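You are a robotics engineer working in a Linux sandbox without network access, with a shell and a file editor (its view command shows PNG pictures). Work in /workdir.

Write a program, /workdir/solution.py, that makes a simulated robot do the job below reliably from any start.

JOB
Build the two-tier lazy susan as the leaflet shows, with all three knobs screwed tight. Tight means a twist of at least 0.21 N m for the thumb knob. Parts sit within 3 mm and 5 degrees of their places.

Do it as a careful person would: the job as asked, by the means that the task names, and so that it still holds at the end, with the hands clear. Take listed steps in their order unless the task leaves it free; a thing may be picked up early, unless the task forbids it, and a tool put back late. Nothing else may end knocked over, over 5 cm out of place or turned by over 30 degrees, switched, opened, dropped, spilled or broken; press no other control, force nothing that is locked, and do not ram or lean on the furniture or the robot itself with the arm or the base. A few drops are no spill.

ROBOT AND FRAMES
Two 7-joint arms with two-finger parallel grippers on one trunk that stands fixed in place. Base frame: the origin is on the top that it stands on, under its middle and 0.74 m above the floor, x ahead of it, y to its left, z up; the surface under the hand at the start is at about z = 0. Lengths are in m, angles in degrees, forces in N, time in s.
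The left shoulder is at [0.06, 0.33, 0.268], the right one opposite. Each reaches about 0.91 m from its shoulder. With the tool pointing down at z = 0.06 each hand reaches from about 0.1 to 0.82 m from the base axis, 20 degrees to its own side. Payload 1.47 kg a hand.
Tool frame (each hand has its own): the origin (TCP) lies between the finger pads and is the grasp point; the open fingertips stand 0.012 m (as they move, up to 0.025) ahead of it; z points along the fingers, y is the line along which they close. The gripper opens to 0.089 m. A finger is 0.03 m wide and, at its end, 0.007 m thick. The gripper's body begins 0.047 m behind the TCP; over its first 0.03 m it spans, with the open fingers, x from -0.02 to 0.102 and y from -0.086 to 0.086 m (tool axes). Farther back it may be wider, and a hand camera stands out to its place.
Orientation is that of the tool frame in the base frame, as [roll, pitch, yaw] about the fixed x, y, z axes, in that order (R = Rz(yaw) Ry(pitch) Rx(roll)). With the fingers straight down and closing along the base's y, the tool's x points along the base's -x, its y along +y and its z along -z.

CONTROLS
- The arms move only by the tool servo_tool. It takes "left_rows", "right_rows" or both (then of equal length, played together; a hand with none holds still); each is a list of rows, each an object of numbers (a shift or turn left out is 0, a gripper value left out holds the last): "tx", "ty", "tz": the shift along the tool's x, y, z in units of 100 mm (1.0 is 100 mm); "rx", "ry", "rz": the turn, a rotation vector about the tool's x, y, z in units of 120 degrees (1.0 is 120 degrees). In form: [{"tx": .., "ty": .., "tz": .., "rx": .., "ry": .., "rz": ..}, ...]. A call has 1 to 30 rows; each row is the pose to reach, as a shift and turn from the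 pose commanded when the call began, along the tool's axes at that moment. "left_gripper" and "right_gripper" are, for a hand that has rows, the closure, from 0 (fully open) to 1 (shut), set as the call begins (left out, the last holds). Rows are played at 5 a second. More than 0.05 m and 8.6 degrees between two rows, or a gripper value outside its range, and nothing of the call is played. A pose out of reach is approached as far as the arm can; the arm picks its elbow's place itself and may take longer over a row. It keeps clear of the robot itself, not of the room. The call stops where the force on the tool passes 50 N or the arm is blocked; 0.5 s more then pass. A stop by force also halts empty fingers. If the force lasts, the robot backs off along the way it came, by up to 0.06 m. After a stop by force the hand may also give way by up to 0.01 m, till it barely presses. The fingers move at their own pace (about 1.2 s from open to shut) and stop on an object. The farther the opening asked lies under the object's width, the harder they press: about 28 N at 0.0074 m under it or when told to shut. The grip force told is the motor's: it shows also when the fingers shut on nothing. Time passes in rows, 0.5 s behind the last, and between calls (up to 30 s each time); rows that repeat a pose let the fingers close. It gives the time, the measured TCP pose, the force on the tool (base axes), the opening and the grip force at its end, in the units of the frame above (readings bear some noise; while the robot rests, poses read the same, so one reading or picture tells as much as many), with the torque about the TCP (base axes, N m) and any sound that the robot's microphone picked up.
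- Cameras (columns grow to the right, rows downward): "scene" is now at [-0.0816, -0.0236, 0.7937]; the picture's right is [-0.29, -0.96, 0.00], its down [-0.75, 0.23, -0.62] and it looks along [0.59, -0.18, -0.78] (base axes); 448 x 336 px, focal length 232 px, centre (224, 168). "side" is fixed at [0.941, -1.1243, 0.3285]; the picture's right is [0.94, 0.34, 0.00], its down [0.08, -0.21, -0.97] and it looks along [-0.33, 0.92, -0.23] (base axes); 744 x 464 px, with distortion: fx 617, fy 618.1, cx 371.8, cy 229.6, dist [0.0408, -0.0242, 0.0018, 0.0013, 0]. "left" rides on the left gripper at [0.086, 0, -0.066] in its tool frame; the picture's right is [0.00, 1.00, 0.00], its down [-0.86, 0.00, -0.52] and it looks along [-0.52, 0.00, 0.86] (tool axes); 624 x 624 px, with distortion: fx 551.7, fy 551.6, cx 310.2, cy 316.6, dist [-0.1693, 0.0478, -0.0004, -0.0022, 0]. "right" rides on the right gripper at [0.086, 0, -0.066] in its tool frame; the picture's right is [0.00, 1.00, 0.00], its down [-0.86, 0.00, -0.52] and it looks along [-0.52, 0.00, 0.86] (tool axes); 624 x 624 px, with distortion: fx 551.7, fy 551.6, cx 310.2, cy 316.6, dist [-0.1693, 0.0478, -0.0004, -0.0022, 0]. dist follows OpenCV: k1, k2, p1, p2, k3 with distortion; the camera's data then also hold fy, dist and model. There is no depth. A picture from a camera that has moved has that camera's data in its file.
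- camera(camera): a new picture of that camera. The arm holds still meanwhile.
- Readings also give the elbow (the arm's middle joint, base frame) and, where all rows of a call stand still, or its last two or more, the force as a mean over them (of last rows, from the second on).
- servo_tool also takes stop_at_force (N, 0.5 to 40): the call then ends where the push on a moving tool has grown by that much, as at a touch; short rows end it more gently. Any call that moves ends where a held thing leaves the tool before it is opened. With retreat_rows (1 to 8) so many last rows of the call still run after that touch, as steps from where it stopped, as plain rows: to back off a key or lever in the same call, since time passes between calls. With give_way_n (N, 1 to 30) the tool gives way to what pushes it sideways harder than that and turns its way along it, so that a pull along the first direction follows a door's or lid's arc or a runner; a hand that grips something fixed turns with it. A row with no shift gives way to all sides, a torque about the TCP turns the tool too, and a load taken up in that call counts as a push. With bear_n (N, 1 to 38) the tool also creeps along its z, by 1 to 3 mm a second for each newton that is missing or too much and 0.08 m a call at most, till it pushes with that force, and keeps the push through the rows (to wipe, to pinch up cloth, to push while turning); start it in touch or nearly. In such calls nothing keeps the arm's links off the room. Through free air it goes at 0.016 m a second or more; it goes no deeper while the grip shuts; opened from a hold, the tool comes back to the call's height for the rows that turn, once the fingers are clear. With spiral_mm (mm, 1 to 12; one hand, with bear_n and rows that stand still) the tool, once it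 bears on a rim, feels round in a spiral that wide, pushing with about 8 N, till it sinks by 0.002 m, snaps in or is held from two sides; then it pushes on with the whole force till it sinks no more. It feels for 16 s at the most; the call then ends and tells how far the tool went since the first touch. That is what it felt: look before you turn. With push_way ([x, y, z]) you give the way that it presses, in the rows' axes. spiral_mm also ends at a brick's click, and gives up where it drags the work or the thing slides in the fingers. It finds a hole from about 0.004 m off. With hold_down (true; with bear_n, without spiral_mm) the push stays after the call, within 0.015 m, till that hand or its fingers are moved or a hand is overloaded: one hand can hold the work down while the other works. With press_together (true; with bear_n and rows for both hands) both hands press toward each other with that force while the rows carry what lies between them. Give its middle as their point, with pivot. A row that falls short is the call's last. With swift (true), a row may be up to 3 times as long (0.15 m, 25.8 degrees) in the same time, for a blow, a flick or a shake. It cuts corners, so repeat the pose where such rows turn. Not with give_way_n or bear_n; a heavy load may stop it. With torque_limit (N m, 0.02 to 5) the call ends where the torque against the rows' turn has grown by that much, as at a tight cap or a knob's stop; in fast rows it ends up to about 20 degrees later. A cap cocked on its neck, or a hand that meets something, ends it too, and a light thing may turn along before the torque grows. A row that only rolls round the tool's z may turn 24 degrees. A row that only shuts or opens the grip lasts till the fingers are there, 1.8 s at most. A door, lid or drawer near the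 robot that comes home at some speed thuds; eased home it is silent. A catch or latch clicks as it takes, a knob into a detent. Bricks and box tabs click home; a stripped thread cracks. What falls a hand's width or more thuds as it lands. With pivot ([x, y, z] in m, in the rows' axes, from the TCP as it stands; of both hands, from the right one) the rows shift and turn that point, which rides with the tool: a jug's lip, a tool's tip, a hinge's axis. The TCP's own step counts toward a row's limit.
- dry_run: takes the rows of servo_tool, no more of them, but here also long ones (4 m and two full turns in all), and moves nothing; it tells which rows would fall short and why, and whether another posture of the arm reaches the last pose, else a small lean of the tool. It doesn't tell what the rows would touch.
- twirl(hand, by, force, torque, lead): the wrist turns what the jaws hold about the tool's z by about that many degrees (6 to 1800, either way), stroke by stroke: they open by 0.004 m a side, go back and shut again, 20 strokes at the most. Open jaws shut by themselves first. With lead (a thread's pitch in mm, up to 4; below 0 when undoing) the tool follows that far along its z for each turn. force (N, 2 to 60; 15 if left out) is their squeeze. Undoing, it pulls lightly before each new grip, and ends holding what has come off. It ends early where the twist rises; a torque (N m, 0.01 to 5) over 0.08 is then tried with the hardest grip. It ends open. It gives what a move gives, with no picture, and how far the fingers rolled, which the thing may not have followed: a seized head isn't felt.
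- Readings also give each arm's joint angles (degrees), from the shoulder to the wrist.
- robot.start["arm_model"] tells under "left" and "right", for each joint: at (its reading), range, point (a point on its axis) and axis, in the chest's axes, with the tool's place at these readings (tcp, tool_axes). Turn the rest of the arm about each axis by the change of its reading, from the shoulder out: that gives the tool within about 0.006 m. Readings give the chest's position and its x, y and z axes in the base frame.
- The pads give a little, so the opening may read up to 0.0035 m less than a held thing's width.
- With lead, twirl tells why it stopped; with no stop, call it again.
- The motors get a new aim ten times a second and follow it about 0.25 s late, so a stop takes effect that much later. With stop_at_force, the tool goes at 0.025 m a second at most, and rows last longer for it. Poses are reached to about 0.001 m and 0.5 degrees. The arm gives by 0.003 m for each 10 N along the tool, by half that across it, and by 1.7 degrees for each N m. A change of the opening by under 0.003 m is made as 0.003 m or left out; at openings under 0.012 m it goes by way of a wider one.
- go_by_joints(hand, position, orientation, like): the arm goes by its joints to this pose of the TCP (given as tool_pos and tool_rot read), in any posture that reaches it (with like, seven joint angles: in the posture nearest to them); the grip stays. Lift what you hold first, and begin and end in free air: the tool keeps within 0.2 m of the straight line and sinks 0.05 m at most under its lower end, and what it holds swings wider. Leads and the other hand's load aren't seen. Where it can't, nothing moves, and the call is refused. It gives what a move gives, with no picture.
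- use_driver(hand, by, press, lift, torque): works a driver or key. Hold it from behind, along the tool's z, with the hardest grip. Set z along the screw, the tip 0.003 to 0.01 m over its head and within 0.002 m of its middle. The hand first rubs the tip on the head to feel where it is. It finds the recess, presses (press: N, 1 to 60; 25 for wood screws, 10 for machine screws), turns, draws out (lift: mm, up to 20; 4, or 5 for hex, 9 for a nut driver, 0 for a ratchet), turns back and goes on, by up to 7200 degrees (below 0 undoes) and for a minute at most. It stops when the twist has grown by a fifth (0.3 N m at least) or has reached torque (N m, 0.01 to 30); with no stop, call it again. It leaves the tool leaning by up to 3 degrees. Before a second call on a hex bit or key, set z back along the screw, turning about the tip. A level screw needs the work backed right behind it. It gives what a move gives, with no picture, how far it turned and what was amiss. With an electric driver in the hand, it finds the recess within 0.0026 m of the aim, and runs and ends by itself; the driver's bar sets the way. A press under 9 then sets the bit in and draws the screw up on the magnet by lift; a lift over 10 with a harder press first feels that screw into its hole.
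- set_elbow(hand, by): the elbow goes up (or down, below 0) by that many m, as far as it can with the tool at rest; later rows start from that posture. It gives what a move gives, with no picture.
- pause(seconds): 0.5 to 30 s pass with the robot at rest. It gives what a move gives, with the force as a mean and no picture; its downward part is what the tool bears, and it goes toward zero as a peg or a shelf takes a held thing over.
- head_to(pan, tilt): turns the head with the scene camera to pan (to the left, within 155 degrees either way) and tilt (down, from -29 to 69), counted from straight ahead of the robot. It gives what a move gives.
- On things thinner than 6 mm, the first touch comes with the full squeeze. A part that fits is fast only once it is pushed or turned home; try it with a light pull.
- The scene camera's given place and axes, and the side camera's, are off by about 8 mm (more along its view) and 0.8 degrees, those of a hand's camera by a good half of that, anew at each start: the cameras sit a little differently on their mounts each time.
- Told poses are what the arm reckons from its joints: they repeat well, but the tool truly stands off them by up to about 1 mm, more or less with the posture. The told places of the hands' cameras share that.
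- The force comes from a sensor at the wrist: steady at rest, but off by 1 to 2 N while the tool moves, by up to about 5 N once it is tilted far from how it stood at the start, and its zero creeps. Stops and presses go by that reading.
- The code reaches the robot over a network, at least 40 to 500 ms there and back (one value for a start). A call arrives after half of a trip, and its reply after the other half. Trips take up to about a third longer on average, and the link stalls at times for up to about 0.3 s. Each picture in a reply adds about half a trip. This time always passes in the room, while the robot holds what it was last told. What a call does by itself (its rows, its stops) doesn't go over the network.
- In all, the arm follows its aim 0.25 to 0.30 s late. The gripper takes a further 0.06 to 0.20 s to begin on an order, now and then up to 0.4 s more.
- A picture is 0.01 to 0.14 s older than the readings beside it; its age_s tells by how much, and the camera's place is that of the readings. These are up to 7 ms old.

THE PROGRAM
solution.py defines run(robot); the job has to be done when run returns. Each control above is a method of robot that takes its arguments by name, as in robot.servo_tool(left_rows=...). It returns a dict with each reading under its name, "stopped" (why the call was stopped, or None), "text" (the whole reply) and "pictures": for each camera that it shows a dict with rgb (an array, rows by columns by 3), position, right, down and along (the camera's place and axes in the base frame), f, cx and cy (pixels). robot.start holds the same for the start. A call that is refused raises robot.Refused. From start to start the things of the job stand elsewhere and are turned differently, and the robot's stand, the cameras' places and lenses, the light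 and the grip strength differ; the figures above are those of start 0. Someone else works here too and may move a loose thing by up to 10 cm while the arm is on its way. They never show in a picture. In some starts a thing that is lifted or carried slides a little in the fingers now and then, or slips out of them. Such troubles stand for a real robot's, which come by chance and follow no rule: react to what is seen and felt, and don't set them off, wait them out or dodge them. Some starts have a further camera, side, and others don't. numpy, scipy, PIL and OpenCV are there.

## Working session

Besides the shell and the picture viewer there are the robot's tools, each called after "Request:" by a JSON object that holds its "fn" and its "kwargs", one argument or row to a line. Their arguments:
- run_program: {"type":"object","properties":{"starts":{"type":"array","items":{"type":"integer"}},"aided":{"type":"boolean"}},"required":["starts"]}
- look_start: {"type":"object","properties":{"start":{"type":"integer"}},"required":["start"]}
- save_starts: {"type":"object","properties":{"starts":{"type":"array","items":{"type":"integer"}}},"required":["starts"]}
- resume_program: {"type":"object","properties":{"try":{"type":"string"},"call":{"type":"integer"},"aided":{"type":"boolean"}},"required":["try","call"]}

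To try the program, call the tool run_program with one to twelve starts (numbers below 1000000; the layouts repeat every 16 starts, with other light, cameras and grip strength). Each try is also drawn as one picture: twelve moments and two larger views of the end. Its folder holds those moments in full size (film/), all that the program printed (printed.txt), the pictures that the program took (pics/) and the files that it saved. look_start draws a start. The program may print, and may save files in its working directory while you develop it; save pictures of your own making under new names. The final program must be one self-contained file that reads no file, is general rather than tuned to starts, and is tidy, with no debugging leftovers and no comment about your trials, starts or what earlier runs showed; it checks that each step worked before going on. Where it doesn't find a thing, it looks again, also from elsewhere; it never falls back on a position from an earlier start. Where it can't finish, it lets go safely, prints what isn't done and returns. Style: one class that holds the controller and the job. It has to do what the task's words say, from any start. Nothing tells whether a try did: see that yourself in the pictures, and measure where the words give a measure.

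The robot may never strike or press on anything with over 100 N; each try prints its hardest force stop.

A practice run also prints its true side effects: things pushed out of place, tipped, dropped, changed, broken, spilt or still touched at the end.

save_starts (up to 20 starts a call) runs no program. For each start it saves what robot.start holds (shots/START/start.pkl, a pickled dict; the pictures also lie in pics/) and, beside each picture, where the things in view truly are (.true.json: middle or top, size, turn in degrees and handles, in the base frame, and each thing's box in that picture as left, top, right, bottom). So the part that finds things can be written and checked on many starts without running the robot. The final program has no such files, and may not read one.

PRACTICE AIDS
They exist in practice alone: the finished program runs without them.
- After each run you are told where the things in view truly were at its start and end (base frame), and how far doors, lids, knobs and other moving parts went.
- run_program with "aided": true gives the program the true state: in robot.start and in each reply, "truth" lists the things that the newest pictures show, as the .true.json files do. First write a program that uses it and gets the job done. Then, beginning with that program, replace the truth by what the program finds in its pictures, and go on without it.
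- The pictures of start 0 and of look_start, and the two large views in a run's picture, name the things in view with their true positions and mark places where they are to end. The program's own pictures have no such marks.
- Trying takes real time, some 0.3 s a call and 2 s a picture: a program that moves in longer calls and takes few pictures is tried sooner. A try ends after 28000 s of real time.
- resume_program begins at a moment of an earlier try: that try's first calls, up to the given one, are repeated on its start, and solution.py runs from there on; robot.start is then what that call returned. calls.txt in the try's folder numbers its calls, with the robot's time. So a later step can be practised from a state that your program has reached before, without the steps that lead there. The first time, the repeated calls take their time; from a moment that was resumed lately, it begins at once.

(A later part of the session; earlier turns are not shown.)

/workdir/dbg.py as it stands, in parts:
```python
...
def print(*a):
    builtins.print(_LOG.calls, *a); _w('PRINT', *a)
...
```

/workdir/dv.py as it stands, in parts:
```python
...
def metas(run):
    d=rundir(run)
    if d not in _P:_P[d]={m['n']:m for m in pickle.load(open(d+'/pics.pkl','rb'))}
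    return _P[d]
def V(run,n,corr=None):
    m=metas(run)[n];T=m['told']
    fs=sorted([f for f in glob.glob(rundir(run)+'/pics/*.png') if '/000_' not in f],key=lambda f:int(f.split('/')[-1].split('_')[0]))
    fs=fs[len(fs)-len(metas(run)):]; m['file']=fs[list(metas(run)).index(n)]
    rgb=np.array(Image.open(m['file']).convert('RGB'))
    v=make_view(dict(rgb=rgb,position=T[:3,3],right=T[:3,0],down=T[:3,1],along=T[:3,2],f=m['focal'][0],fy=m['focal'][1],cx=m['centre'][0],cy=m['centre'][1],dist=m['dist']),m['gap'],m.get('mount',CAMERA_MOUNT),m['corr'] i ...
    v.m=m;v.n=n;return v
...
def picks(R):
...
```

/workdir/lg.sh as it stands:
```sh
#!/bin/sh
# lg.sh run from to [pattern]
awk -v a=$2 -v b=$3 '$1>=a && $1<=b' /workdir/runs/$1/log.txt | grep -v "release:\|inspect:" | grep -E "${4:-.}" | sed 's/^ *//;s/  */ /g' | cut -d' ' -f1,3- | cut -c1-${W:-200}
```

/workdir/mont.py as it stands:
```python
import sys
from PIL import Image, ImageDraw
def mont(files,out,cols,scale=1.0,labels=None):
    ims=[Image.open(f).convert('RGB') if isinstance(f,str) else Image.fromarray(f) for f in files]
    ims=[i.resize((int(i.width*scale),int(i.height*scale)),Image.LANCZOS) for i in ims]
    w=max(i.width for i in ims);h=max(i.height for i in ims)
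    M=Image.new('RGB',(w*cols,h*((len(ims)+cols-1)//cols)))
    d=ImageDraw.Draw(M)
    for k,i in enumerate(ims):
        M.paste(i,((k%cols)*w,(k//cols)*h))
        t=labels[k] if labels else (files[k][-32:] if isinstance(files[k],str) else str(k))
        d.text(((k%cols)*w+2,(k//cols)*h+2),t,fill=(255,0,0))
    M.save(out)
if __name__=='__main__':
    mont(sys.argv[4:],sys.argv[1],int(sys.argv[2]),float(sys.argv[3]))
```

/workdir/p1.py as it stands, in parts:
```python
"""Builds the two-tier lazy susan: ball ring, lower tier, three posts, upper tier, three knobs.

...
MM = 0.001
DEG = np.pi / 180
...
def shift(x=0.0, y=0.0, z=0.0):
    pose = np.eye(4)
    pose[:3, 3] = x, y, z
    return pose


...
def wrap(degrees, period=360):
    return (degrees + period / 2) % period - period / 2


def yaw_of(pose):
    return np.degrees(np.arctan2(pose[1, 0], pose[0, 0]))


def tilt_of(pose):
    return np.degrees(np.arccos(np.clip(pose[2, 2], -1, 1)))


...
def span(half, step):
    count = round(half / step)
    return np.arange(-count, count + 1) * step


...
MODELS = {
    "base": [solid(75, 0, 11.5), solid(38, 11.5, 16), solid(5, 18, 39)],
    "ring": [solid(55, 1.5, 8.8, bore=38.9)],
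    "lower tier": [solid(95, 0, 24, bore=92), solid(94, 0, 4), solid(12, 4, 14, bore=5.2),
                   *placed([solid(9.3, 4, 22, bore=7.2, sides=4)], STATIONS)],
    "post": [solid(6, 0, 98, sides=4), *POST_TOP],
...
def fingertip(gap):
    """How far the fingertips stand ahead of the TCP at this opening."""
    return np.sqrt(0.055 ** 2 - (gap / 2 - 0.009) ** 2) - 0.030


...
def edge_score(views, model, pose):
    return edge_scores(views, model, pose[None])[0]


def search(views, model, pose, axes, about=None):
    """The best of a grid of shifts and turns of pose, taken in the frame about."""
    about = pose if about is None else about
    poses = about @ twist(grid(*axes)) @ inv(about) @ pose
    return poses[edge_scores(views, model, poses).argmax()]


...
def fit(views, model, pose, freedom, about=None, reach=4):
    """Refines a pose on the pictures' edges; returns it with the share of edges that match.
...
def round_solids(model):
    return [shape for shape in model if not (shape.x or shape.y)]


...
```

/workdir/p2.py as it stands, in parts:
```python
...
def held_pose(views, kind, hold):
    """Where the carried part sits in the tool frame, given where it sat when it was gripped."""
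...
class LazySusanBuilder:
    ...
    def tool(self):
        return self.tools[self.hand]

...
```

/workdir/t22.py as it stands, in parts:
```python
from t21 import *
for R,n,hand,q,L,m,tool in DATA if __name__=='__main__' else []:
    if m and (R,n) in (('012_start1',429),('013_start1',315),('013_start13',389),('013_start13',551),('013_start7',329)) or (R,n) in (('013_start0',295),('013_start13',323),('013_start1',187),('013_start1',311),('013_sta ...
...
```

```bash
cd /workdir && for s in 18 26; do echo == $s; W=210 ./lg.sh 017_start$s 200 600 'PRINT|pick.*upper|held_pose.*upper|refit.*upper tier .* 0.009' | sed -E 's/upper tier/UT/g; s/\[v[0-9 v]*\]//; s/\[ *\]//g' | awk '{k=$2; if(k==p){c++}else{c=0}; p=k; if(c<2)print}' | head -24 | cut -c1-190; done
```

```text
== 18
209 PRINT Setback: a move was cut short: stopped in row 9 (right hand): the held thing left the tool; the commanded pose is now the measured one
242 PRINT Setback: no loose post was seen
334 refit  UT (530.5 -66.3 126.2 y-7.0 t0.0) 0.009  => None T<529.0 255.0 9.0 y61.0 t0> 
336 pick: Plan[0.0 left UT at (530.6 256.2 9.1 y30.8 t0.2) tool (529.2 349.6 39.2 y0.8 t179.8) -> (530.4 -66.6 126.2 y-7.0 t0.0) tool (586.7 8.0 156.2 y-37.0 t180.0)]
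349 held_pose  UT (0.2 93.2 32.6 y-30.1 t178.2) => (1.7 92.9 32.6 y-31.0 t178.4) world (534.2 -67.0 158.8 y-5.8 t0.5)T<533.0 -66.0 152.0 y26.0 t2> 
351 held_pose  UT (0.2 93.2 32.6 y-30.1 t178.2) => (1.7 92.9 32.7 y-31.0 t178.4) world (530.2 -66.8 145.9 y-7.0 t0.3)T<529.0 -66.0 138.0 y25.0 t2> 
401 PRINT Setback: the UT didn't go into its place
436 refit  UT (530.3 -66.2 126.2 y-7.0 t0.0) 0.009  => None T<529.0 256.0 9.0 y63.0 t0> 
443 refit  UT (530.0 -66.7 126.1 y-4.4 t0.0) 0.009  => None T<529.0 256.0 9.0 y63.0 t0> 
445 pick: Plan[0.0 left UT at (530.6 256.7 8.8 y33.5 t0.3) tool (524.8 350.1 38.6 y3.5 t179.7) -> (530.0 -66.7 126.1 y-4.5 t0.0) tool (583.0 10.4 156.1 y-34.5 t180.0)]
458 held_pose  UT (0.2 93.1 33.1 y-30.2 t178.2) => (0.2 92.6 33.5 y-30.2 t178.0) world (531.6 -66.3 158.2 y-4.2 t0.4)T<531.0 -67.0 156.0 y26.0 t1> 
460 held_pose  UT (0.2 93.1 33.1 y-30.2 t178.2) => (0.2 92.6 33.7 y-30.2 t177.9) world (530.0 -66.4 145.6 y-4.6 t0.5)T<530.0 -66.0 144.0 y25.0 t1> 
473 refit  UT (530.0 -66.7 126.1 y-4.5 t0.0) 0.009  => (529.9 -67.1 126.3 y-4.4 t0.2) T<530.0 -68.0 126.0 y26.0 t0> 
497 refit  UT (529.5 -66.7 126.1 y-4.2 t0.0) 0.009   => (529.9 -67.5 126.3 y-3.9 t0.2) T<530.0 -68.0 126.0 y26.0 t0> 
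582 PRINT Setback: a knob has left its place
== 26
208 pick: Plan[0.2 right UT at (413.8 205.1 11.7 y-32.1 t0.3) tool (457.4 122.5 42.1 y27.9 t179.7) -> (497.7 -88.1 127.0 y-15.1 t0.0) tool (563.7 -154.3 157.0 y44.9 t180.0)]
221 PRINT Setback: a move was cut short: stopped in row 9 (right hand): the held thing left the tool; the commanded pose is now the measured one
252 refit  UT (498.3 -88.6 127.0 y-15.1 t0.0) 0.009  => None T<416.0 205.0 9.0 y-1.0 t0> 
254 pick: Plan[0.1 left UT at (414.8 202.5 11.7 y-31.0 t0.3) tool (462.7 282.7 41.9 y-31.0 t179.7) -> (496.3 -88.8 128.0 y-15.2 t0.0) tool (520.8 1.4 158.0 y-15.2 t180.0)]
267 held_pose  UT (0.2 93.2 32.6 y0.1 t178.3) => (-3.4 92.3 41.1 y0.5 t176.1) world (490.5 -86.9 152.3 y-16.1 t1.9)T<495.0 -87.0 152.0 y12.0 t2> 
267 PRINT Setback: the UT slid in the fingers
304 refit  UT (497.4 -88.5 128.0 y-15.2 t0.0) 0.009  => None T<417.0 204.0 9.0 y-3.0 t0> 
304 pick: Plan[0.2 right UT at (416.2 202.5 11.6 y-32.8 t0.3) tool (458.7 119.4 42.0 y27.2 t179.7) -> (497.6 -88.4 127.2 y-15.3 t0.0) tool (563.4 -154.8 157.2 y44.7 t180.0)]
319 held_pose  UT (-0.5 -93.4 32.1 y59.9 t178.6) => (0.0 -93.3 31.1 y60.2 t179.3) world (498.0 -87.8 159.3 y-16.1 t0.7)T<498.0 -89.0 150.0 y17.0 t2> 
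321 held_pose  UT (-0.5 -93.4 32.1 y59.9 t178.6) => (-0.2 -93.2 31.6 y60.1 t178.9) world (497.0 -88.7 147.1 y-15.0 t0.1)T<497.0 -89.0 137.0 y18.0 t2> 
360 PRINT Setback: the UT didn't go into its place
395 refit  UT (497.1 -88.6 127.2 y-15.3 t0.0) 0.009  => None T<418.0 204.0 9.0 y1.0 t0> 
397 pick: Plan[0.6 left UT at (417.9 203.0 10.9 y-28.5 t2.7) tool (467.8 124.1 41.4 y31.5 t177.3) -> (495.6 -89.0 128.0 y-135.3 t0.0) tool (405.1 -112.7 158.0 y-75.3 t180.0)]
410 held_pose  UT (-0.3 -93.1 32.8 y59.8 t178.2) => (0.7 -92.7 33.1 y60.4 t178.0) world (494.6 -90.1 160.3 y-135.7 t0.1)T<495.0 -89.0 146.0 y-102.0 t3> 
412 held_pose  UT (-0.3 -93.1 32.8 y59.8 t178.2) => (0.4 -92.8 32.5 y60.2 t178.4) world (495.9 -89.6 148.7 y-135.5 t0.6)T<496.0 -89.0 137.0 y-102.0 t2> 
448 PRINT Setback: the UT slid in the fingers
483 refit  UT (497.7 -88.6 128.0 y-15.3 t0.0) 0.009  => None T<418.0 203.0 9.0 y3.0 t0> 
485 pick: Plan[0.1 right UT at (417.2 200.5 11.6 y-26.8 t0.2) tool (446.3 111.8 41.8 y18.2 t179.8) -> (497.1 -88.2 127.0 y-15.4 t0.0) tool (543.3 -169.5 157.0 y29.6 t180.0)]
500 held_pose  UT (-0.8 -93.1 32.9 y44.6 t178.1) => (-0.5 -92.9 33.2 y44.8 t178.1) world (497.6 -88.2 157.8 y-15.7 t0.3)T<498.0 -89.0 156.0 y14.0 t0> 
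502 held_pose  UT (-0.8 -93.1 32.9 y44.6 t178.1) => (-0.5 -92.9 33.4 y44.8 t177.9) world (496.8 -87.4 147.4 y-15.2 t0.1)T<497.0 -88.0 145.0 y15.0 t0> 
511 refit  UT (497.1 -88.2 127.0 y-15.4 t0.0) 0.009  => (497.3 -89.0 127.5 y-15.2 t0.2) T<497.0 -89.0 126.0 y15.0 t0> 
535 refit  UT (497.1 -89.0 127.0 y-15.6 t0.0) 0.009   => (497.6 -89.5 127.4 y-15.2 t0.3) T<497.0 -90.0 126.0 y15.0 t0> 
```

```bash
cd /workdir
cat dv.py | sed -n 8,60p | cut -c1-200; python - <<'E'
from dv import *
ims=[]
for R,n in (('017_start29',211),('017_start29',300),('017_start26',412),('017_start26',502)):
    v=V(R,n);m=metas(R)[n];ims.append(v.rgb);print(R,n,v.gap)
from PIL import Image
Image.fromarray(np.vstack([np.hstack(ims[:2]),np.hstack(ims[2:])])).save('o_ut.png')
E
```

```text
    return v
def draw(v,items,scale=1,crop=None):
    im=v.rgb.copy()
    cs,_=cv2.findContours(1-v.hidden,cv2.RETR_LIST,cv2.CHAIN_APPROX_NONE);cv2.drawContours(im,cs,-1,(0,90,255),1)
    im=cv2.resize(im,None,fx=scale,fy=scale,interpolation=cv2.INTER_CUBIC)
    al=[]
    for m,T in items:
        _,uv,_=model_edges(v,MODELS[m] if isinstance(m,str) else m,inv(v.pose)@T);uv=uv[v.hidden[nearest(v,uv)]==0]; al.append(uv)
        for p in (uv+0.5)*scale-0.5: cv2.circle(im,(int(round(p[0])),int(round(p[1]))),1,(255,0,0),-1)
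    if crop and len(np.vstack(al)):
        a=np.vstack(al);c=((a.min(0)+a.max(0))/2*scale)
        im=cv2.getRectSubPix(im,(crop,crop),(float(int(c[0]))+.5,float(int(c[1]))+.5))
    return im
NAMES={'base':'lazy susan base','ring':'ball ring','post':'square post','knob':'thumb knob'}
def S(T): return '(%.1f %.1f %.1f y%.1f t%.1f)'%(*(T[:3,3]*1e3),yaw_of(T),tilt_of(T))
import glob,json
from PIL import Image
exec(open('/workdir/p2.py').read())
_P={}
def rundir(run):
    return run if run.startswith('/') else sorted(glob.glob(f'/workdir/runs/{run}'))[-1]
def metas(run):
    d=rundir(run)
    if d not in _P:_P[d]={m['n']:m for m in pickle.load(open(d+'/pics.pkl','rb'))}
    return _P[d]
def V(run,n,corr=None):
    m=metas(run)[n];T=m['told']
    fs=sorted([f for f in glob.glob(rundir(run)+'/pics/*.png') if '/000_' not in f],key=lambda f:int(f.split('/')[-1].split('_')[0]))
    fs=fs[len(fs)-len(metas(run)):]; m['file']=fs[list(metas(run)).index(n)]
    rgb=np.array(Image.open(m['file']).convert('RGB'))
    v=make_view(dict(rgb=rgb,position=T[:3,3],right=T[:3,0],down=T[:3,1],along=T[:3,2],f=m['focal'][0],fy=m['focal'][1],cx=m['centre'][0],cy=m['centre'][1],dist=m['dist']),m['gap'],m.get('mount',CAMER
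    v.m=m;v.n=n;return v
def tline(R,a,b,names):
    last=None
    for n,m in metas(R).items():
        if a<=n<=b and m['truth']:
            s=' '.join('%s(%.0f %.0f %.0f y%.0f t%s)'%(t['name'].split()[-1][0],*(np.array(t['centre'][:2])*1e3),t['foot_top_z'][0]*1e3,t['yaw'],t['tilt']) for t in m['truth'] if t['name'] in [NAMES.g
            if s and s!=last: print(n,s,end=' | ');last=s
    print()
def picks(R):
    "yields (kind, origin pose, pre-grasp ns, grip n, carry ns)"
    M=list(metas(R).values())
    for i,m in enumerate(M):
        if m['load'] and not M[i-1]['load']:
            j=i
            while j<len(M) and M[j]['load']: j+=1
            k=i-2
            while 'look_at' not in M[k]['by']: k-=1
            yield m['load']['kind'],m['load']['origin'],[x['n'] for x in M[k:i-1]],M[i-1]['n'],[x['n'] for x in M[i:j]]
def surveys(R):
    "lists of the ten scan views' numbers"
    ns=[n for n,m in metas(R).items() if 'scan' in m['by']]
    return [ns[i:i+10] for i in range(0,len(ns)-9,10)]
017_start29 211 0.002
017_start29 300 0.0043
017_start26 412 0.002
017_start26 502 0.004
```

View /workdir/o_ut.png

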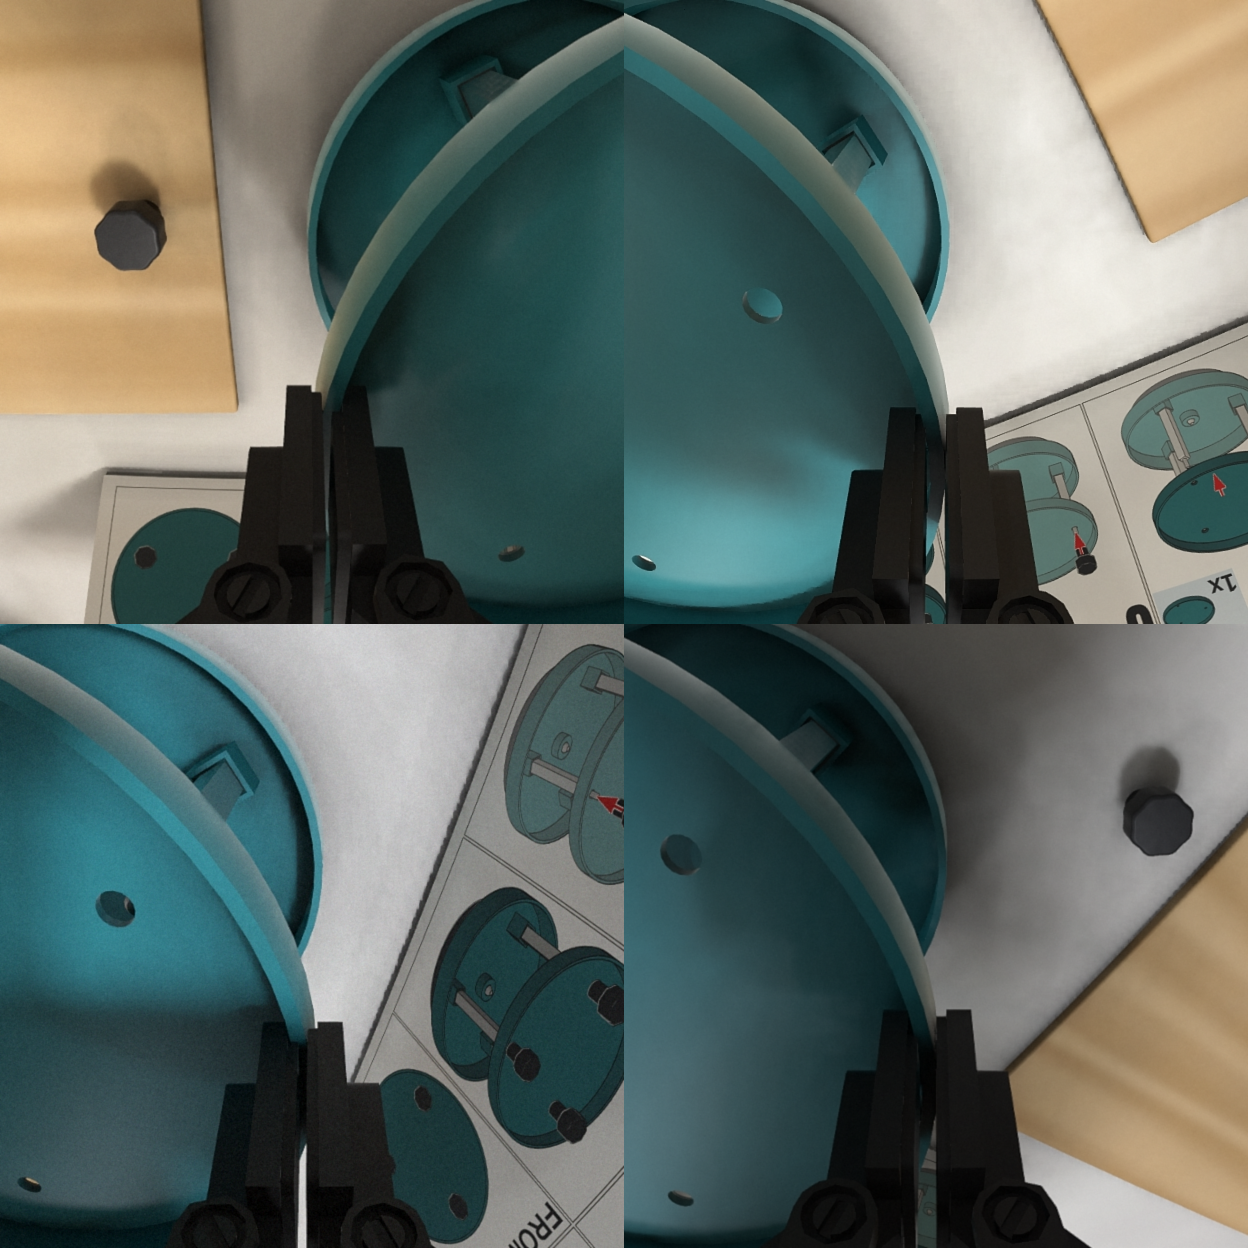

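```bash
cd /workdir && sed -n '/^def without/,/^def find_disc/p' p1.py
```

```text
def without(view, things):
    """A copy of the view in which these (kind, pose) things are masked out."""
    masks = [silhouette(view, kind, pose, border=3) for kind, pose in things]
    return SimpleNamespace(**{**vars(view), "hidden": np.max([view.hidden, *masks], axis=0)})


def colour_mask(view, hues, saturation):
    hsv = cv2.cvtColor(cv2.blur(view.rgb, (5, 5)), cv2.COLOR_RGB2HSV)
    return cv2.inRange(hsv, (hues[0] // 2, int(255 * saturation), 20), (hues[1] // 2, 255, 255)) > 0


def teal_mask(view):
    return colour_mask(view, (130, 215), 0.25)


def round_kernel(size):
    return cv2.getStructuringElement(cv2.MORPH_ELLIPSE, (size, size))


def dark_mask(view):
    """Compact patches that are blacker than their surroundings and not merely teal in shadow."""
    if view.dark is None:
        rgb = cv2.blur(view.rgb, (3, 3)).astype(np.float32)
        greenish = np.maximum(rgb[..., 1] - rgb[..., 0], 0)
        light = rgb.max(2) + 2 * greenish + np.maximum(rgb[..., 0] - rgb[..., 2], 0)
        size = int(0.045 * view.focal[0] / max(view.pose[2, 3] - 0.1, 0.15))
        around = cv2.morphologyEx(light, cv2.MORPH_CLOSE, np.ones((size, size), np.uint8))
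        dark = (light < np.minimum(0.57 * around, 160)) & (greenish < 12)
        view.dark = cv2.morphologyEx(dark.astype(np.uint8), cv2.MORPH_OPEN, round_kernel(13))
    return view.dark > view.hidden


def edge_maps(view):
    """For eight directions, how clearly an edge crosses near each pixel (0 to 255)."""
    if view.edges is None:
        dx, dy = (cv2.Sobel(view.tone, cv2.CV_32F, *order, scale=1 / 8) for order in ((1, 0), (0, 1)))
        xx, xy, yy = (dx * dx).sum(2), (dx * dy).sum(2), (dy * dy).sum(2)
        faint = max(0.08, 2.5 * float(np.sqrt(np.median(xx + yy))))
        ways = [(float(np.cos(a)), float(np.sin(a))) for a in np.arange(8) * np.pi / 8]
        slopes = [np.sqrt(np.abs(xx * c * c + xy * 2 * c * s + yy * s * s)) for c, s in ways]
        maps = []
        for k in range(8):
            clear = np.maximum(slopes[k] - 1.5 * slopes[k - 4], 0) ** 2
            near = cv2.dilate(255 * clear / (clear + faint ** 2), np.ones((3, 3), np.uint8))
            maps.append(cv2.GaussianBlur(near, (0, 0), 1).astype(np.uint8))
        view.edges = np.array(maps)
    return view.edges


# ---------------------------------------------------------------- fitting shapes to pictures

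def model_edges(view, model, to_camera):
    """Edge points of a model that face the camera, with their pixels and normals."""
    eye = inv(to_camera)[:3, 3]
    points, tangents = outline(model, eye, 5 * norm(eye) / view.focal[0])
    uv = pixels(view, apply(to_camera, points))
    along = pixels(view, apply(to_camera, points + 0.1 * MM * tangents)) - uv
    return points, uv, along[:, ::-1] * (-1, 1) / (norm(along, axis=1, keepdims=True) + 1e-12)


def edge_scores(views, model, poses):
    """For a stack of similar poses, the share of the model's edges that the pictures bear out."""
    found, seen = np.zeros(len(poses)), np.zeros(len(poses))
    for view in views:
        to_camera = inv(view.pose) @ poses
        middle = to_camera[len(poses) // 2]
        if norm(middle[:2, 3]) > 0.75 * middle[2, 3] + model[0].radius:
            continue
        points, _, normals = model_edges(view, model, middle)
        if len(points):
            some = slice(None, None, 1 + len(points) // 150)
            ways = np.round(np.arctan2(normals[some, 1], normals[some, 0]) * 8 / np.pi).astype(int) % 8
            at = nearest(view, pixels(view, apply(to_camera, points[some])))
            shown = view.hidden[at] == 0
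            found += (edge_maps(view)[(ways, *at)] * shown).mean(1) / 255
            seen += shown.mean(1)
    return found / (seen + 0.3)


def edge_score(views, model, pose):
    return edge_scores(views, model, pose[None])[0]


def search(views, model, pose, axes, about=None):
    """The best of a grid of shifts and turns of pose, taken in the frame about."""
    about = pose if about is None else about
    poses = about @ twist(grid(*axes)) @ inv(about) @ pose
    return poses[edge_scores(views, model, poses).argmax()]


def find_edges(view, uv, normals, reach):
    """Offset along each normal to the likeliest edge, and that edge's weight (0 to 1)."""
    offsets = span(2 * reach + 1.5, 0.5)
    at = (uv[:, None] + normals[:, None] * offsets[:, None]).astype(np.float32)
    profile = cv2.remap(view.tone, at, None, cv2.INTER_LINEAR, borderMode=cv2.BORDER_REPLICATE)
    slope = norm(profile[:, 2:] - profile[:, :-2], axis=2)
    before, middle, after = slope[:, :-2], slope[:, 1:-1], slope[:, 2:]
    offsets = offsets[2:-2]
    weight = middle ** 2 / (middle ** 2 + 0.2 ** 2)
    merit = ((middle >= before) & (middle > after)) * weight * np.exp(-0.5 * (offsets / reach) ** 2)
    best = np.arange(len(uv)), merit.argmax(1)
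    bend = np.minimum(before[best] - 2 * middle[best] + after[best], -1e-6)
    fine = np.clip(0.25 * (before[best] - after[best]) / bend, -0.25, 0.25)
    return offsets[best[1]] + fine, weight[best] * (merit[best] > 0)


def fit(views, model, pose, freedom, about=None, reach=4):
    """Refines a pose on the pictures' edges; returns it with the share of edges that match.

    freedom is the doubt in the pose along (mm) and round (degrees) the axes of the frame about.
    """
    about = pose if about is None else about
    scale = np.multiply(freedom, [MM] * 3 + [DEG] * 3)
    x, quality = np.zeros(6), 0.0
    for width in np.maximum(reach * 0.7 ** np.arange(7), 1.3):
        trials = about @ twist((x + 1e-3 * np.eye(7, 6, -1)) * scale) @ inv(about) @ pose
        matches = []
        for view in views:
            to_camera = inv(view.pose) @ trials
            points, uv, normals = model_edges(view, model, to_camera[0])
            shown = view.hidden[nearest(view, uv)] == 0
            if shown.sum() > 5:
                points, uv, normals = points[shown], uv[shown], normals[shown]
                slopes = 1e3 * ((pixels(view, apply(to_camera[1:], points)) - uv) * normals).sum(2).T
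                matches.append((slopes, *find_edges(view, uv, normals, width)))
        if not matches:
            return pose, 0.0
        slopes, offsets, weights = (np.concatenate(column) for column in zip(*matches))
        step = np.zeros(6)
        for _ in range(4):
            trust = weights / (1 + ((slopes @ step - offsets) / (0.4 * width)) ** 2) / (1 + width) ** 2
            step = np.linalg.solve(slopes.T * trust @ slopes + np.eye(6), slopes.T * trust @ offsets - x)
        x += step
        quality = float(np.mean(weights * np.exp(-0.5 * (slopes @ step - offsets) ** 2)))
    return about @ twist(x * scale) @ inv(about) @ pose, quality


def sweep(views, model, starts, region, step, count):
    """The best separate places for a model within region (x, y, half depth, half width)."""
    x, y, depth, width = region
    tile = twist(grid(span(12 * step, step), span(12 * step, step), 0, 0, 0, 0))
    peaks = []
    for start, (dx, dy) in product(starts, grid(span(depth, 25 * step), span(width, 25 * step))):
        poses = tile @ shift(x + dx, y + dy) @ start
        scores = edge_scores(views, model, poses)
        peaks.append((scores.max(), poses[scores.argmax()]))
    return distinct(peaks)[:count]


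def distinct(rated):
    """The poses of (rating, pose) pairs, best first, without repeats of the same place."""
    kept = []
    for _, pose in sorted(rated, key=lambda pair: -pair[0]):
        if all(apart(pose, other) > 0.018 for other in kept):
            kept.append(pose)
    return kept


def round_solids(model):
    return [shape for shape in model if not (shape.x or shape.y)]


def fit_disc(views, model, pose, play=0.008, guests=()):
    """Pose of the base, the ring or a tier within play of pose; its match as a whole and at the stations.

    guests are the solids of parts that may or may not stand at the stations.
    """
    plain = round_solids(model)
    marks = model[len(plain):]
    near = span(play, 1.5 * MM)
    level = search(views, plain, pose, (near, near, span(play, 3 * MM), 0, 0, 0))
    found, quality = fit(views, plain, level, (4, 4, 4, 3, 3, 0))
    for about_x, about_y in grid(span(7 * DEG, 7 * DEG), span(7 * DEG, 7 * DEG)):
        if 0.2 < quality < 0.58:
            leaning, _ = fit(views, plain, pose @ twist((0, 0, 0.008, about_x, about_y, 0)), (8, 8, 8, 6, 6, 0), reach=14)
            other = fit(views, plain, leaning, (4, 4, 4, 3, 3, 0))
            found, quality = other if other[1] > quality + 0.08 else (found, quality)
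    if not marks:
        return found, quality, quality
    turned = [found @ turn("z", angle) for angle in range(-60, 60, 10)]
    fine = twist(grid(0, 0, span(1.5 * MM, 1.5 * MM), 0, 0, span(5 * DEG, DEG)))
    scores = np.array([sum(edge_scores(views, shapes, start @ fine).reshape(3, -1).max(0)
                           for shapes in (marks, guests) if shapes) for start in turned])
    coarse, step = np.unravel_index(scores.argmax(), scores.shape)
    return *fit(views, model, turned[coarse] @ fine[step], (2, 2, 2, 2, 2, 1), reach=2), scores.max()


def find_disc(views, model, region, height=0.006):
```

```bash
cd /workdir && cat > t27.py <<'E'
# in-hand fit of rim-held upper tier against truth
from dv import *
import sys,re
def tru(m): return next((t for t in m['truth'] or [] if t['name']=='upper tier'),None)
def cases():
    for d in sorted(glob.glob('runs/01[3-9]*')):
        R=d[5:]
        try: M=metas(R)
        except Exception: continue
        for kind,origin,pre,g,carry in picks(R):
            if kind=='upper tier':
                t=tru(M[g]);b=np.r_[(origin@shift(z=.008))[:3,3]*1e3-np.array(t['centre'])*1e3,wrap(yaw_of(origin)-t['yaw']-90,120)]
                for n in carry[:2]+carry[2:][-1:]: yield R,g,n,b
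def err(v,hold,b):
    t=tru(v.m);P=v.tool@hold
    e=np.r_[(P@shift(z=.008))[:3,3]*1e3-np.array(t['centre'])*1e3,wrap(yaw_of(P)-t['yaw']-90,120)]-b
    return '%5.1f%5.1f%5.1f y%4.1f t%4.1f/%3.1f'%(*e,tilt_of(P),np.degrees((np.diff(t['foot_top_z'])[0]-.016)/.19))
def rel(hold,g,gap):
    pads=shift(z=fingertip(gap)-.005);D=inv(pads)@hold@inv(g)@pads
    return ' '.join('%4.1f'%x for x in np.r_[D[:3,3]*1e3,Rotation.from_matrix(D[:3,:3]).as_rotvec()/DEG])
def rim_pose(view,hold):
    views=[SimpleNamespace(**{**vars(view),"pose":inv(view.tool)@view.pose})]
    model=MODELS['upper tier'];plain=round_solids(model);marks=model[len(plain):];pads=shift(z=fingertip(view.gap)-.005)
    out=[]
    for drop in np.arange(0,13,2)*MM:
        p=search(views,plain,shift(z=drop)@hold,(0,span(MM,MM),0,span(8*DEG,DEG),span(10*DEG,DEG/2),span(2*DEG,2*DEG)),pads)
        p,_=fit(views,plain,p,(0.1,0.7,0.3,2,1,1),pads,reach=4)
        p=search(views,marks,p,(0,0,span(2*MM,MM),0,0,span(8*DEG,DEG/3)))
        p,q=fit(views,model,p,(1,1,1,2,1,1),pads,reach=6)
        out.append((q+edge_score(views,marks,p),q,p))
    return max(out,key=lambda o:o[0])
if __name__=='__main__':
  for R,g,n,b in cases():
    v=V(R,n);G=v.m['load']['gripped'];old=held_pose([v],'upper tier',G);s,q,new=rim_pose(v,G)
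    print(R[:3],'%2s'%R[9:],n,'g%.1f'%(v.gap*1e3),'old',err(v,old,b),'| new',err(v,new,b),'q%.2f h%.2f'%(q,s-q),rel(new,G,v.gap))
E
time timeout 550 python t27.py > o27.txt; awk 'NR%2==1 || /g[012]\./' o27.txt | cut -c1-150
```

```text
013  0 300 g2.4 old  -2.5 -0.5 -1.9 y-0.2 t 2.3/3.6 | new  -1.4 -1.2 -0.3 y-0.3 t 2.0/3.6 q0.71 h0.56 -0.6  0.8  4.8 -2.1 -0.6  0.3
013  0 350 g2.4 old  -0.1 -0.5 -0.8 y 0.0 t 5.3/6.9 | new  -0.3 -0.6 -0.6 y-0.3 t 4.7/6.9 q0.73 h0.56 -1.1  1.2  5.9 -4.0 -0.8  0.8
013  0 400 g1.9 old   0.9  0.3 -0.3 y-0.2 t 0.5/0.6 | new   0.3  0.5 -0.4 y-0.1 t 1.2/0.6 q0.70 h0.52 -0.3  0.5  1.8  1.4 -0.1  0.4
013  0 402 g1.9 old   0.9  0.2 -0.7 y-0.1 t 0.3/0.6 | new   0.6  0.2 -0.7 y-0.2 t 0.7/0.6 q0.71 h0.51 -0.3  0.7  1.2  1.0  0.0  0.5
013  1 246 g4.6 old  -0.7 -0.1  0.1 y 0.7 t 0.5/0.3 | new  -0.2 -0.1  2.7 y 2.1 t 1.8/0.3 q0.86 h0.50  2.7  0.2 -0.1  2.0 -0.6 -1.7
013 10 264 g4.0 old   1.0  0.1  1.8 y 0.2 t 1.2/0.6 | new   0.8  1.0 -0.3 y 8.5 t 1.2/0.6 q0.67 h0.00 12.9 -1.2  1.7  0.8 -1.1 -8.1
013 13 203 g3.6 old  -0.4 -1.1  3.6 y 0.4 t 0.9/1.2 | new  -0.2 -1.8  1.6 y-1.0 t 1.7/1.2 q0.71 h0.00  2.2  0.6  2.7 -1.5  0.7  1.4
013  7 205 g3.6 old   0.5 -1.1  1.0 y 0.1 t 1.0/1.8 | new   0.6 -0.6  4.8 y 2.7 t 1.5/1.8 q0.88 h0.52  4.8  0.4 -0.9  1.0 -1.4 -3.0
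016  1 220 g3.2 old   0.1 -0.2  0.5 y 0.5 t 0.9/1.2 | new  -2.1  0.5 -1.7 y 2.9 t 2.0/1.2 q0.72 h0.00  1.7  0.7 -0.0 -0.2 -2.0 -2.6
016 11 297 g4.0 old   0.9 -1.6 -1.2 y 0.0 t 0.5/0.6 | new  -1.7  3.1-11.0 y-5.2 t 3.2/0.6 q0.47 h0.45 -13.5 -0.2  5.4 -2.5 -1.9  5.5
016 12 218 g4.3 old  -0.7 -0.8 -0.5 y 0.1 t 0.6/0.3 | new  -0.3 -1.2  1.6 y 0.7 t 1.5/0.3 q0.89 h0.43  1.6  1.3 -0.5  1.4  0.0 -0.9
016 13 254 g3.6 old  -0.7 -1.0  3.2 y-0.4 t 0.9/1.2 | new  -0.9 -1.1  2.5 y 0.2 t 1.0/1.2 q0.82 h0.00 -1.2  0.0  0.7 -0.7 -0.4 -0.5
016 14 216 g2.0 old  -0.5 -0.2 -1.0 y-0.2 t 0.4/0.6 | new  -0.9 -0.1 -1.2 y-0.2 t 0.8/0.6 q0.77 h0.49 -0.4 -0.3  1.2 -0.9 -0.4 -0.3
016 14 218 g2.0 old  -0.0  0.3 -0.7 y-0.7 t 0.2/0.6 | new  -0.3  0.3 -0.5 y-0.8 t 0.6/0.6 q0.75 h0.49  0.1 -0.3  1.0 -0.9 -0.4 -0.1
016 15 222 g3.5 old   0.5 -0.1 -0.7 y 1.2 t 0.9/0.3 | new   0.9 -1.2  2.6 y 3.0 t 1.5/0.3 q0.86 h0.50  4.0  0.9 -1.9  1.5 -0.5 -2.0
016  4 244 g2.4 old  -1.2  0.0  0.7 y 0.4 t 1.3/1.8 | new  -1.9 -0.6  2.5 y-1.6 t 1.0/1.8 q0.76 h0.50  3.0  1.1  1.7 -1.0 -1.2  2.3
016  4 246 g2.4 old  -0.8 -0.5  0.2 y 0.5 t 0.2/0.9 | new  -1.6 -1.0  1.7 y-1.4 t 2.1/0.9 q0.75 h0.50  2.5  1.0  1.7 -0.7 -1.1  2.0
016  5 222 g4.3 old   0.0  1.0 -1.0 y 0.1 t 2.0/3.6 | new   0.0  0.8 -1.4 y 0.2 t 3.0/3.6 q0.71 h0.60 -0.9 -0.1  4.8 -3.1 -1.1 -0.3
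016  5 281 g4.3 old  -0.4  0.5  0.5 y 0.3 t 0.3/0.0 | new  -0.3  2.3 -0.5 y 1.1 t 1.5/0.0 q0.69 h0.57 -0.5 -0.0  1.6  0.3 -1.8 -1.1
016  6 266 g2.3 old  -1.5 -0.6 -2.7 y-0.6 t 4.0/4.5 | new  -3.5  0.1 -5.7 y 0.8 t 4.6/4.5 q0.69 h0.51 -5.8 -0.1  7.7  4.0 -2.0 -1.3
016  6 325 g2.0 old  -0.5  1.6 -0.3 y 0.5 t 0.5/0.6 | new  -4.1  2.6 -6.5 y 3.7 t 1.7/0.6 q0.64 h0.52 -8.7  0.1  4.0  1.2 -1.3 -3.1
016  6 327 g2.0 old  -1.2  1.0 -0.6 y 0.5 t 0.2/0.6 | new  -5.0  2.4 -7.8 y 4.5 t 2.5/0.6 q0.57 h0.51 -10.4 -0.0  4.0  1.8 -1.2 -3.9
016  7 213 g3.6 old  -0.8  0.4  1.1 y-0.3 t 0.6/0.9 | new  -1.1  0.5  3.8 y 2.0 t 1.9/0.9 q0.88 h0.51  3.7 -0.1 -0.0  1.0 -1.5 -2.6
016  9 216 g4.0 old  -0.1  0.9  0.1 y-0.0 t 0.1/-0.0 | new   0.4  2.0 -0.4 y-1.0 t 2.1/-0.0 q0.60 h0.33 -1.7 -1.1  3.9  1.7  0.7  0.8
017 16 224 g4.4 old   0.3  0.2  1.0 y-0.1 t 1.1/1.5 | new   0.4  1.0  2.7 y 1.5 t 1.4/1.5 q0.84 h0.51  2.1 -0.8  1.8  1.0 -1.2 -1.9
017 17 354 g4.4 old  -0.5 -0.7  0.3 y-0.6 t 2.0/0.6 | new  -3.8  0.1 -8.8 y-4.4 t 2.1/0.6 q0.65 h0.49 -9.5  0.3  5.7 -1.5 -1.5  3.6
017 18 349 g2.3 old   0.6 -0.6  3.5 y-1.5 t 0.5/1.8 | new  -1.7 -2.0 -3.5 y 2.7 t 4.6/1.8 q0.39 h0.17 -7.6  2.2 11.4 -2.5  3.9 -4.9
017 18 351 g2.3 old   0.5 -0.5  3.7 y-1.7 t 0.3/2.4 | new  -4.5  3.3 -6.1 y 1.9 t 4.7/2.4 q0.52 h0.36 -11.6  0.2  5.1  2.8 -3.5 -4.5
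017 18 398 g2.0 old  -1.0 -1.3  2.0 y-2.6 t 0.4/3.9 | new  -2.9  1.8 -4.3 y 1.2 t 3.9/3.9 q0.62 h0.41 -9.5  0.2  4.2  0.5  0.8 -3.9
017 18 460 g3.2 old  -0.5  0.6  0.3 y 0.8 t 0.5/0.6 | new  -1.5  0.7  1.0 y-7.5 t 1.7/0.6 q0.49 h0.00 12.8  0.8  1.9 -1.2 -1.7  8.2
017 20 216 g2.4 old   0.0  0.7 -0.1 y-0.3 t 0.9/1.2 | new  -3.3  1.9 -5.4 y 1.6 t 2.3/1.2 q0.67 h0.49 -6.5  0.3  4.0  1.8 -1.5 -2.0
017 20 218 g2.4 old  -0.3  0.9  0.2 y-0.2 t 0.3/0.6 | new  -3.7  2.2 -5.2 y 2.0 t 1.8/0.6 q0.66 h0.51 -7.0  0.2  4.0  2.0 -1.3 -2.3
017 23 227 g2.0 old   0.8  0.1  0.2 y-0.4 t 1.1/1.8 | new   0.6 -0.3  0.1 y-0.5 t 0.4/1.8 q0.75 h0.54 -0.1 -0.7  1.8  0.1 -0.1 -0.3
017 23 229 g2.0 old   0.8 -0.2 -0.2 y 0.4 t 0.3/0.9 | new   0.4 -0.7 -0.9 y 0.3 t 0.5/0.9 q0.71 h0.54 -0.2 -0.6  1.8  0.6 -0.4 -0.3
017 24 237 g4.0 old  -0.1 -0.5  2.9 y 0.4 t 0.3/1.8 | new   0.6 -0.6  2.0 y-0.4 t 1.0/1.8 q0.64 h0.09  1.7  0.7  2.1 -1.1  0.3  0.9
017 26 267 g2.3 old  -4.4  1.8 -4.9 y 0.9 t 1.9/2.1 | new  -1.0  1.2  4.2 y-3.5 t 0.7/2.1 q0.82 h0.50  7.5 -0.4 -0.1 -0.3  0.1  4.8
017 26 319 g2.3 old   0.3 -0.2  4.9 y-3.6 t 0.7/2.1 | new  -0.8 -0.8 -0.4 y-0.3 t 1.1/2.1 q0.70 h0.57  4.2 -0.3  3.5 -0.5  1.0 -3.1
017 26 321 g2.3 old   0.2 -1.0  3.8 y-3.5 t 0.1/3.0 | new  -0.2 -1.3 -0.9 y-0.4 t 1.9/3.0 q0.73 h0.65  4.6 -0.0  2.2 -1.2  1.0 -3.0
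017 26 357 g2.0 old   0.0 -1.1  1.6 y-3.8 t 0.5/1.5 | new  -1.2 -1.4 -1.4 y-0.6 t 0.2/1.5 q0.76 h0.64  4.2 -0.3  3.7 -0.0 -0.4 -3.1
017 26 410 g2.3 old   0.6 -0.8  6.3 y-3.5 t 0.1/3.6 | new   1.0  1.6 -1.7 y 0.1 t 1.7/3.6 q0.70 h0.64  3.5 -0.7  5.5 -1.8 -0.1 -3.0
017 26 412 g2.0 old   0.9 -0.4  5.7 y-3.3 t 0.6/2.4 | new   1.1  0.9 -0.6 y 0.1 t 1.3/2.4 q0.79 h0.65  4.2 -0.2  3.8 -1.3  0.4 -2.9
017 26 448 g2.0 old   2.9 -1.1 -0.3 y-2.6 t 2.3/2.4 | new   0.8  1.1 -1.0 y 0.3 t 1.3/2.4 q0.79 h0.65  4.1 -0.3  4.8 -0.9 -1.1 -2.9
017 26 502 g4.0 old   0.5 -0.7  0.1 y-0.7 t 0.1/0.6 | new  -0.3 -0.6 -0.4 y-0.4 t 0.8/0.6 q0.70 h0.59  0.1 -0.2  1.9  0.5 -0.6 -0.2
017 27 211 g4.0 old   0.4  0.6 -0.2 y 0.1 t 0.4/0.6 | new  -0.6 -0.1 -0.8 y-0.5 t 0.7/0.6 q0.76 h0.47 -0.1 -0.4  2.0 -0.6 -0.9  0.0
017 28 228 g4.4 old  -0.8  0.1 -0.2 y-0.3 t 0.3/0.6 | new  -1.3  0.0  1.0 y-0.8 t 1.2/0.6 q0.78 h0.49  0.4 -0.1  1.5 -0.7 -0.2  0.9
017 29 209 g2.0 old  -1.5 -1.1  3.1 y 1.8 t 0.9/1.8 | new  -3.4 -1.7 -2.8 y-0.5 t 0.5/1.8 q0.66 h0.21  1.7  1.2  3.8  0.4  0.1  3.1
017 29 211 g2.0 old  -1.9 -1.2  3.6 y 2.3 t 0.3/2.4 | new  -3.9 -1.7 -2.3 y-0.4 t 1.3/2.4 q0.75 h0.24  2.2  1.3  3.8  0.5  0.1  3.4
017 29 247 g2.0 old  -1.5 -1.3  3.0 y 2.3 t 0.1/2.1 | new  -1.7 -1.9  2.5 y-5.7 t 0.6/2.1 q0.77 h0.00 12.8  2.1  1.8 -2.1 -0.9  8.4
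017 29 300 g4.3 old  -1.3 -0.7 -1.7 y 1.2 t 4.4/3.6 | new  -1.3 -0.3 -1.7 y 0.8 t 3.4/3.6 q0.58 h0.46 -1.3  1.0  4.5 -3.4 -1.2  0.8
017  8 262 g2.1 old  -0.6  0.5 -0.5 y-0.5 t 0.8/0.9 | new  -1.4  0.3 -0.6 y-0.8 t 1.7/0.9 q0.82 h0.52 -0.2  0.1  1.8 -1.4 -0.8  0.3
017  8 264 g2.1 old  -0.2  0.9 -0.3 y 0.1 t 0.2/0.6 | new  -0.3  0.7  0.9 y-0.6 t 1.0/0.6 q0.84 h0.52  1.1 -0.0  0.9 -1.7 -0.4  0.6
real	1m12.441s
user	0m58.883s
sys	0m9.951s
```

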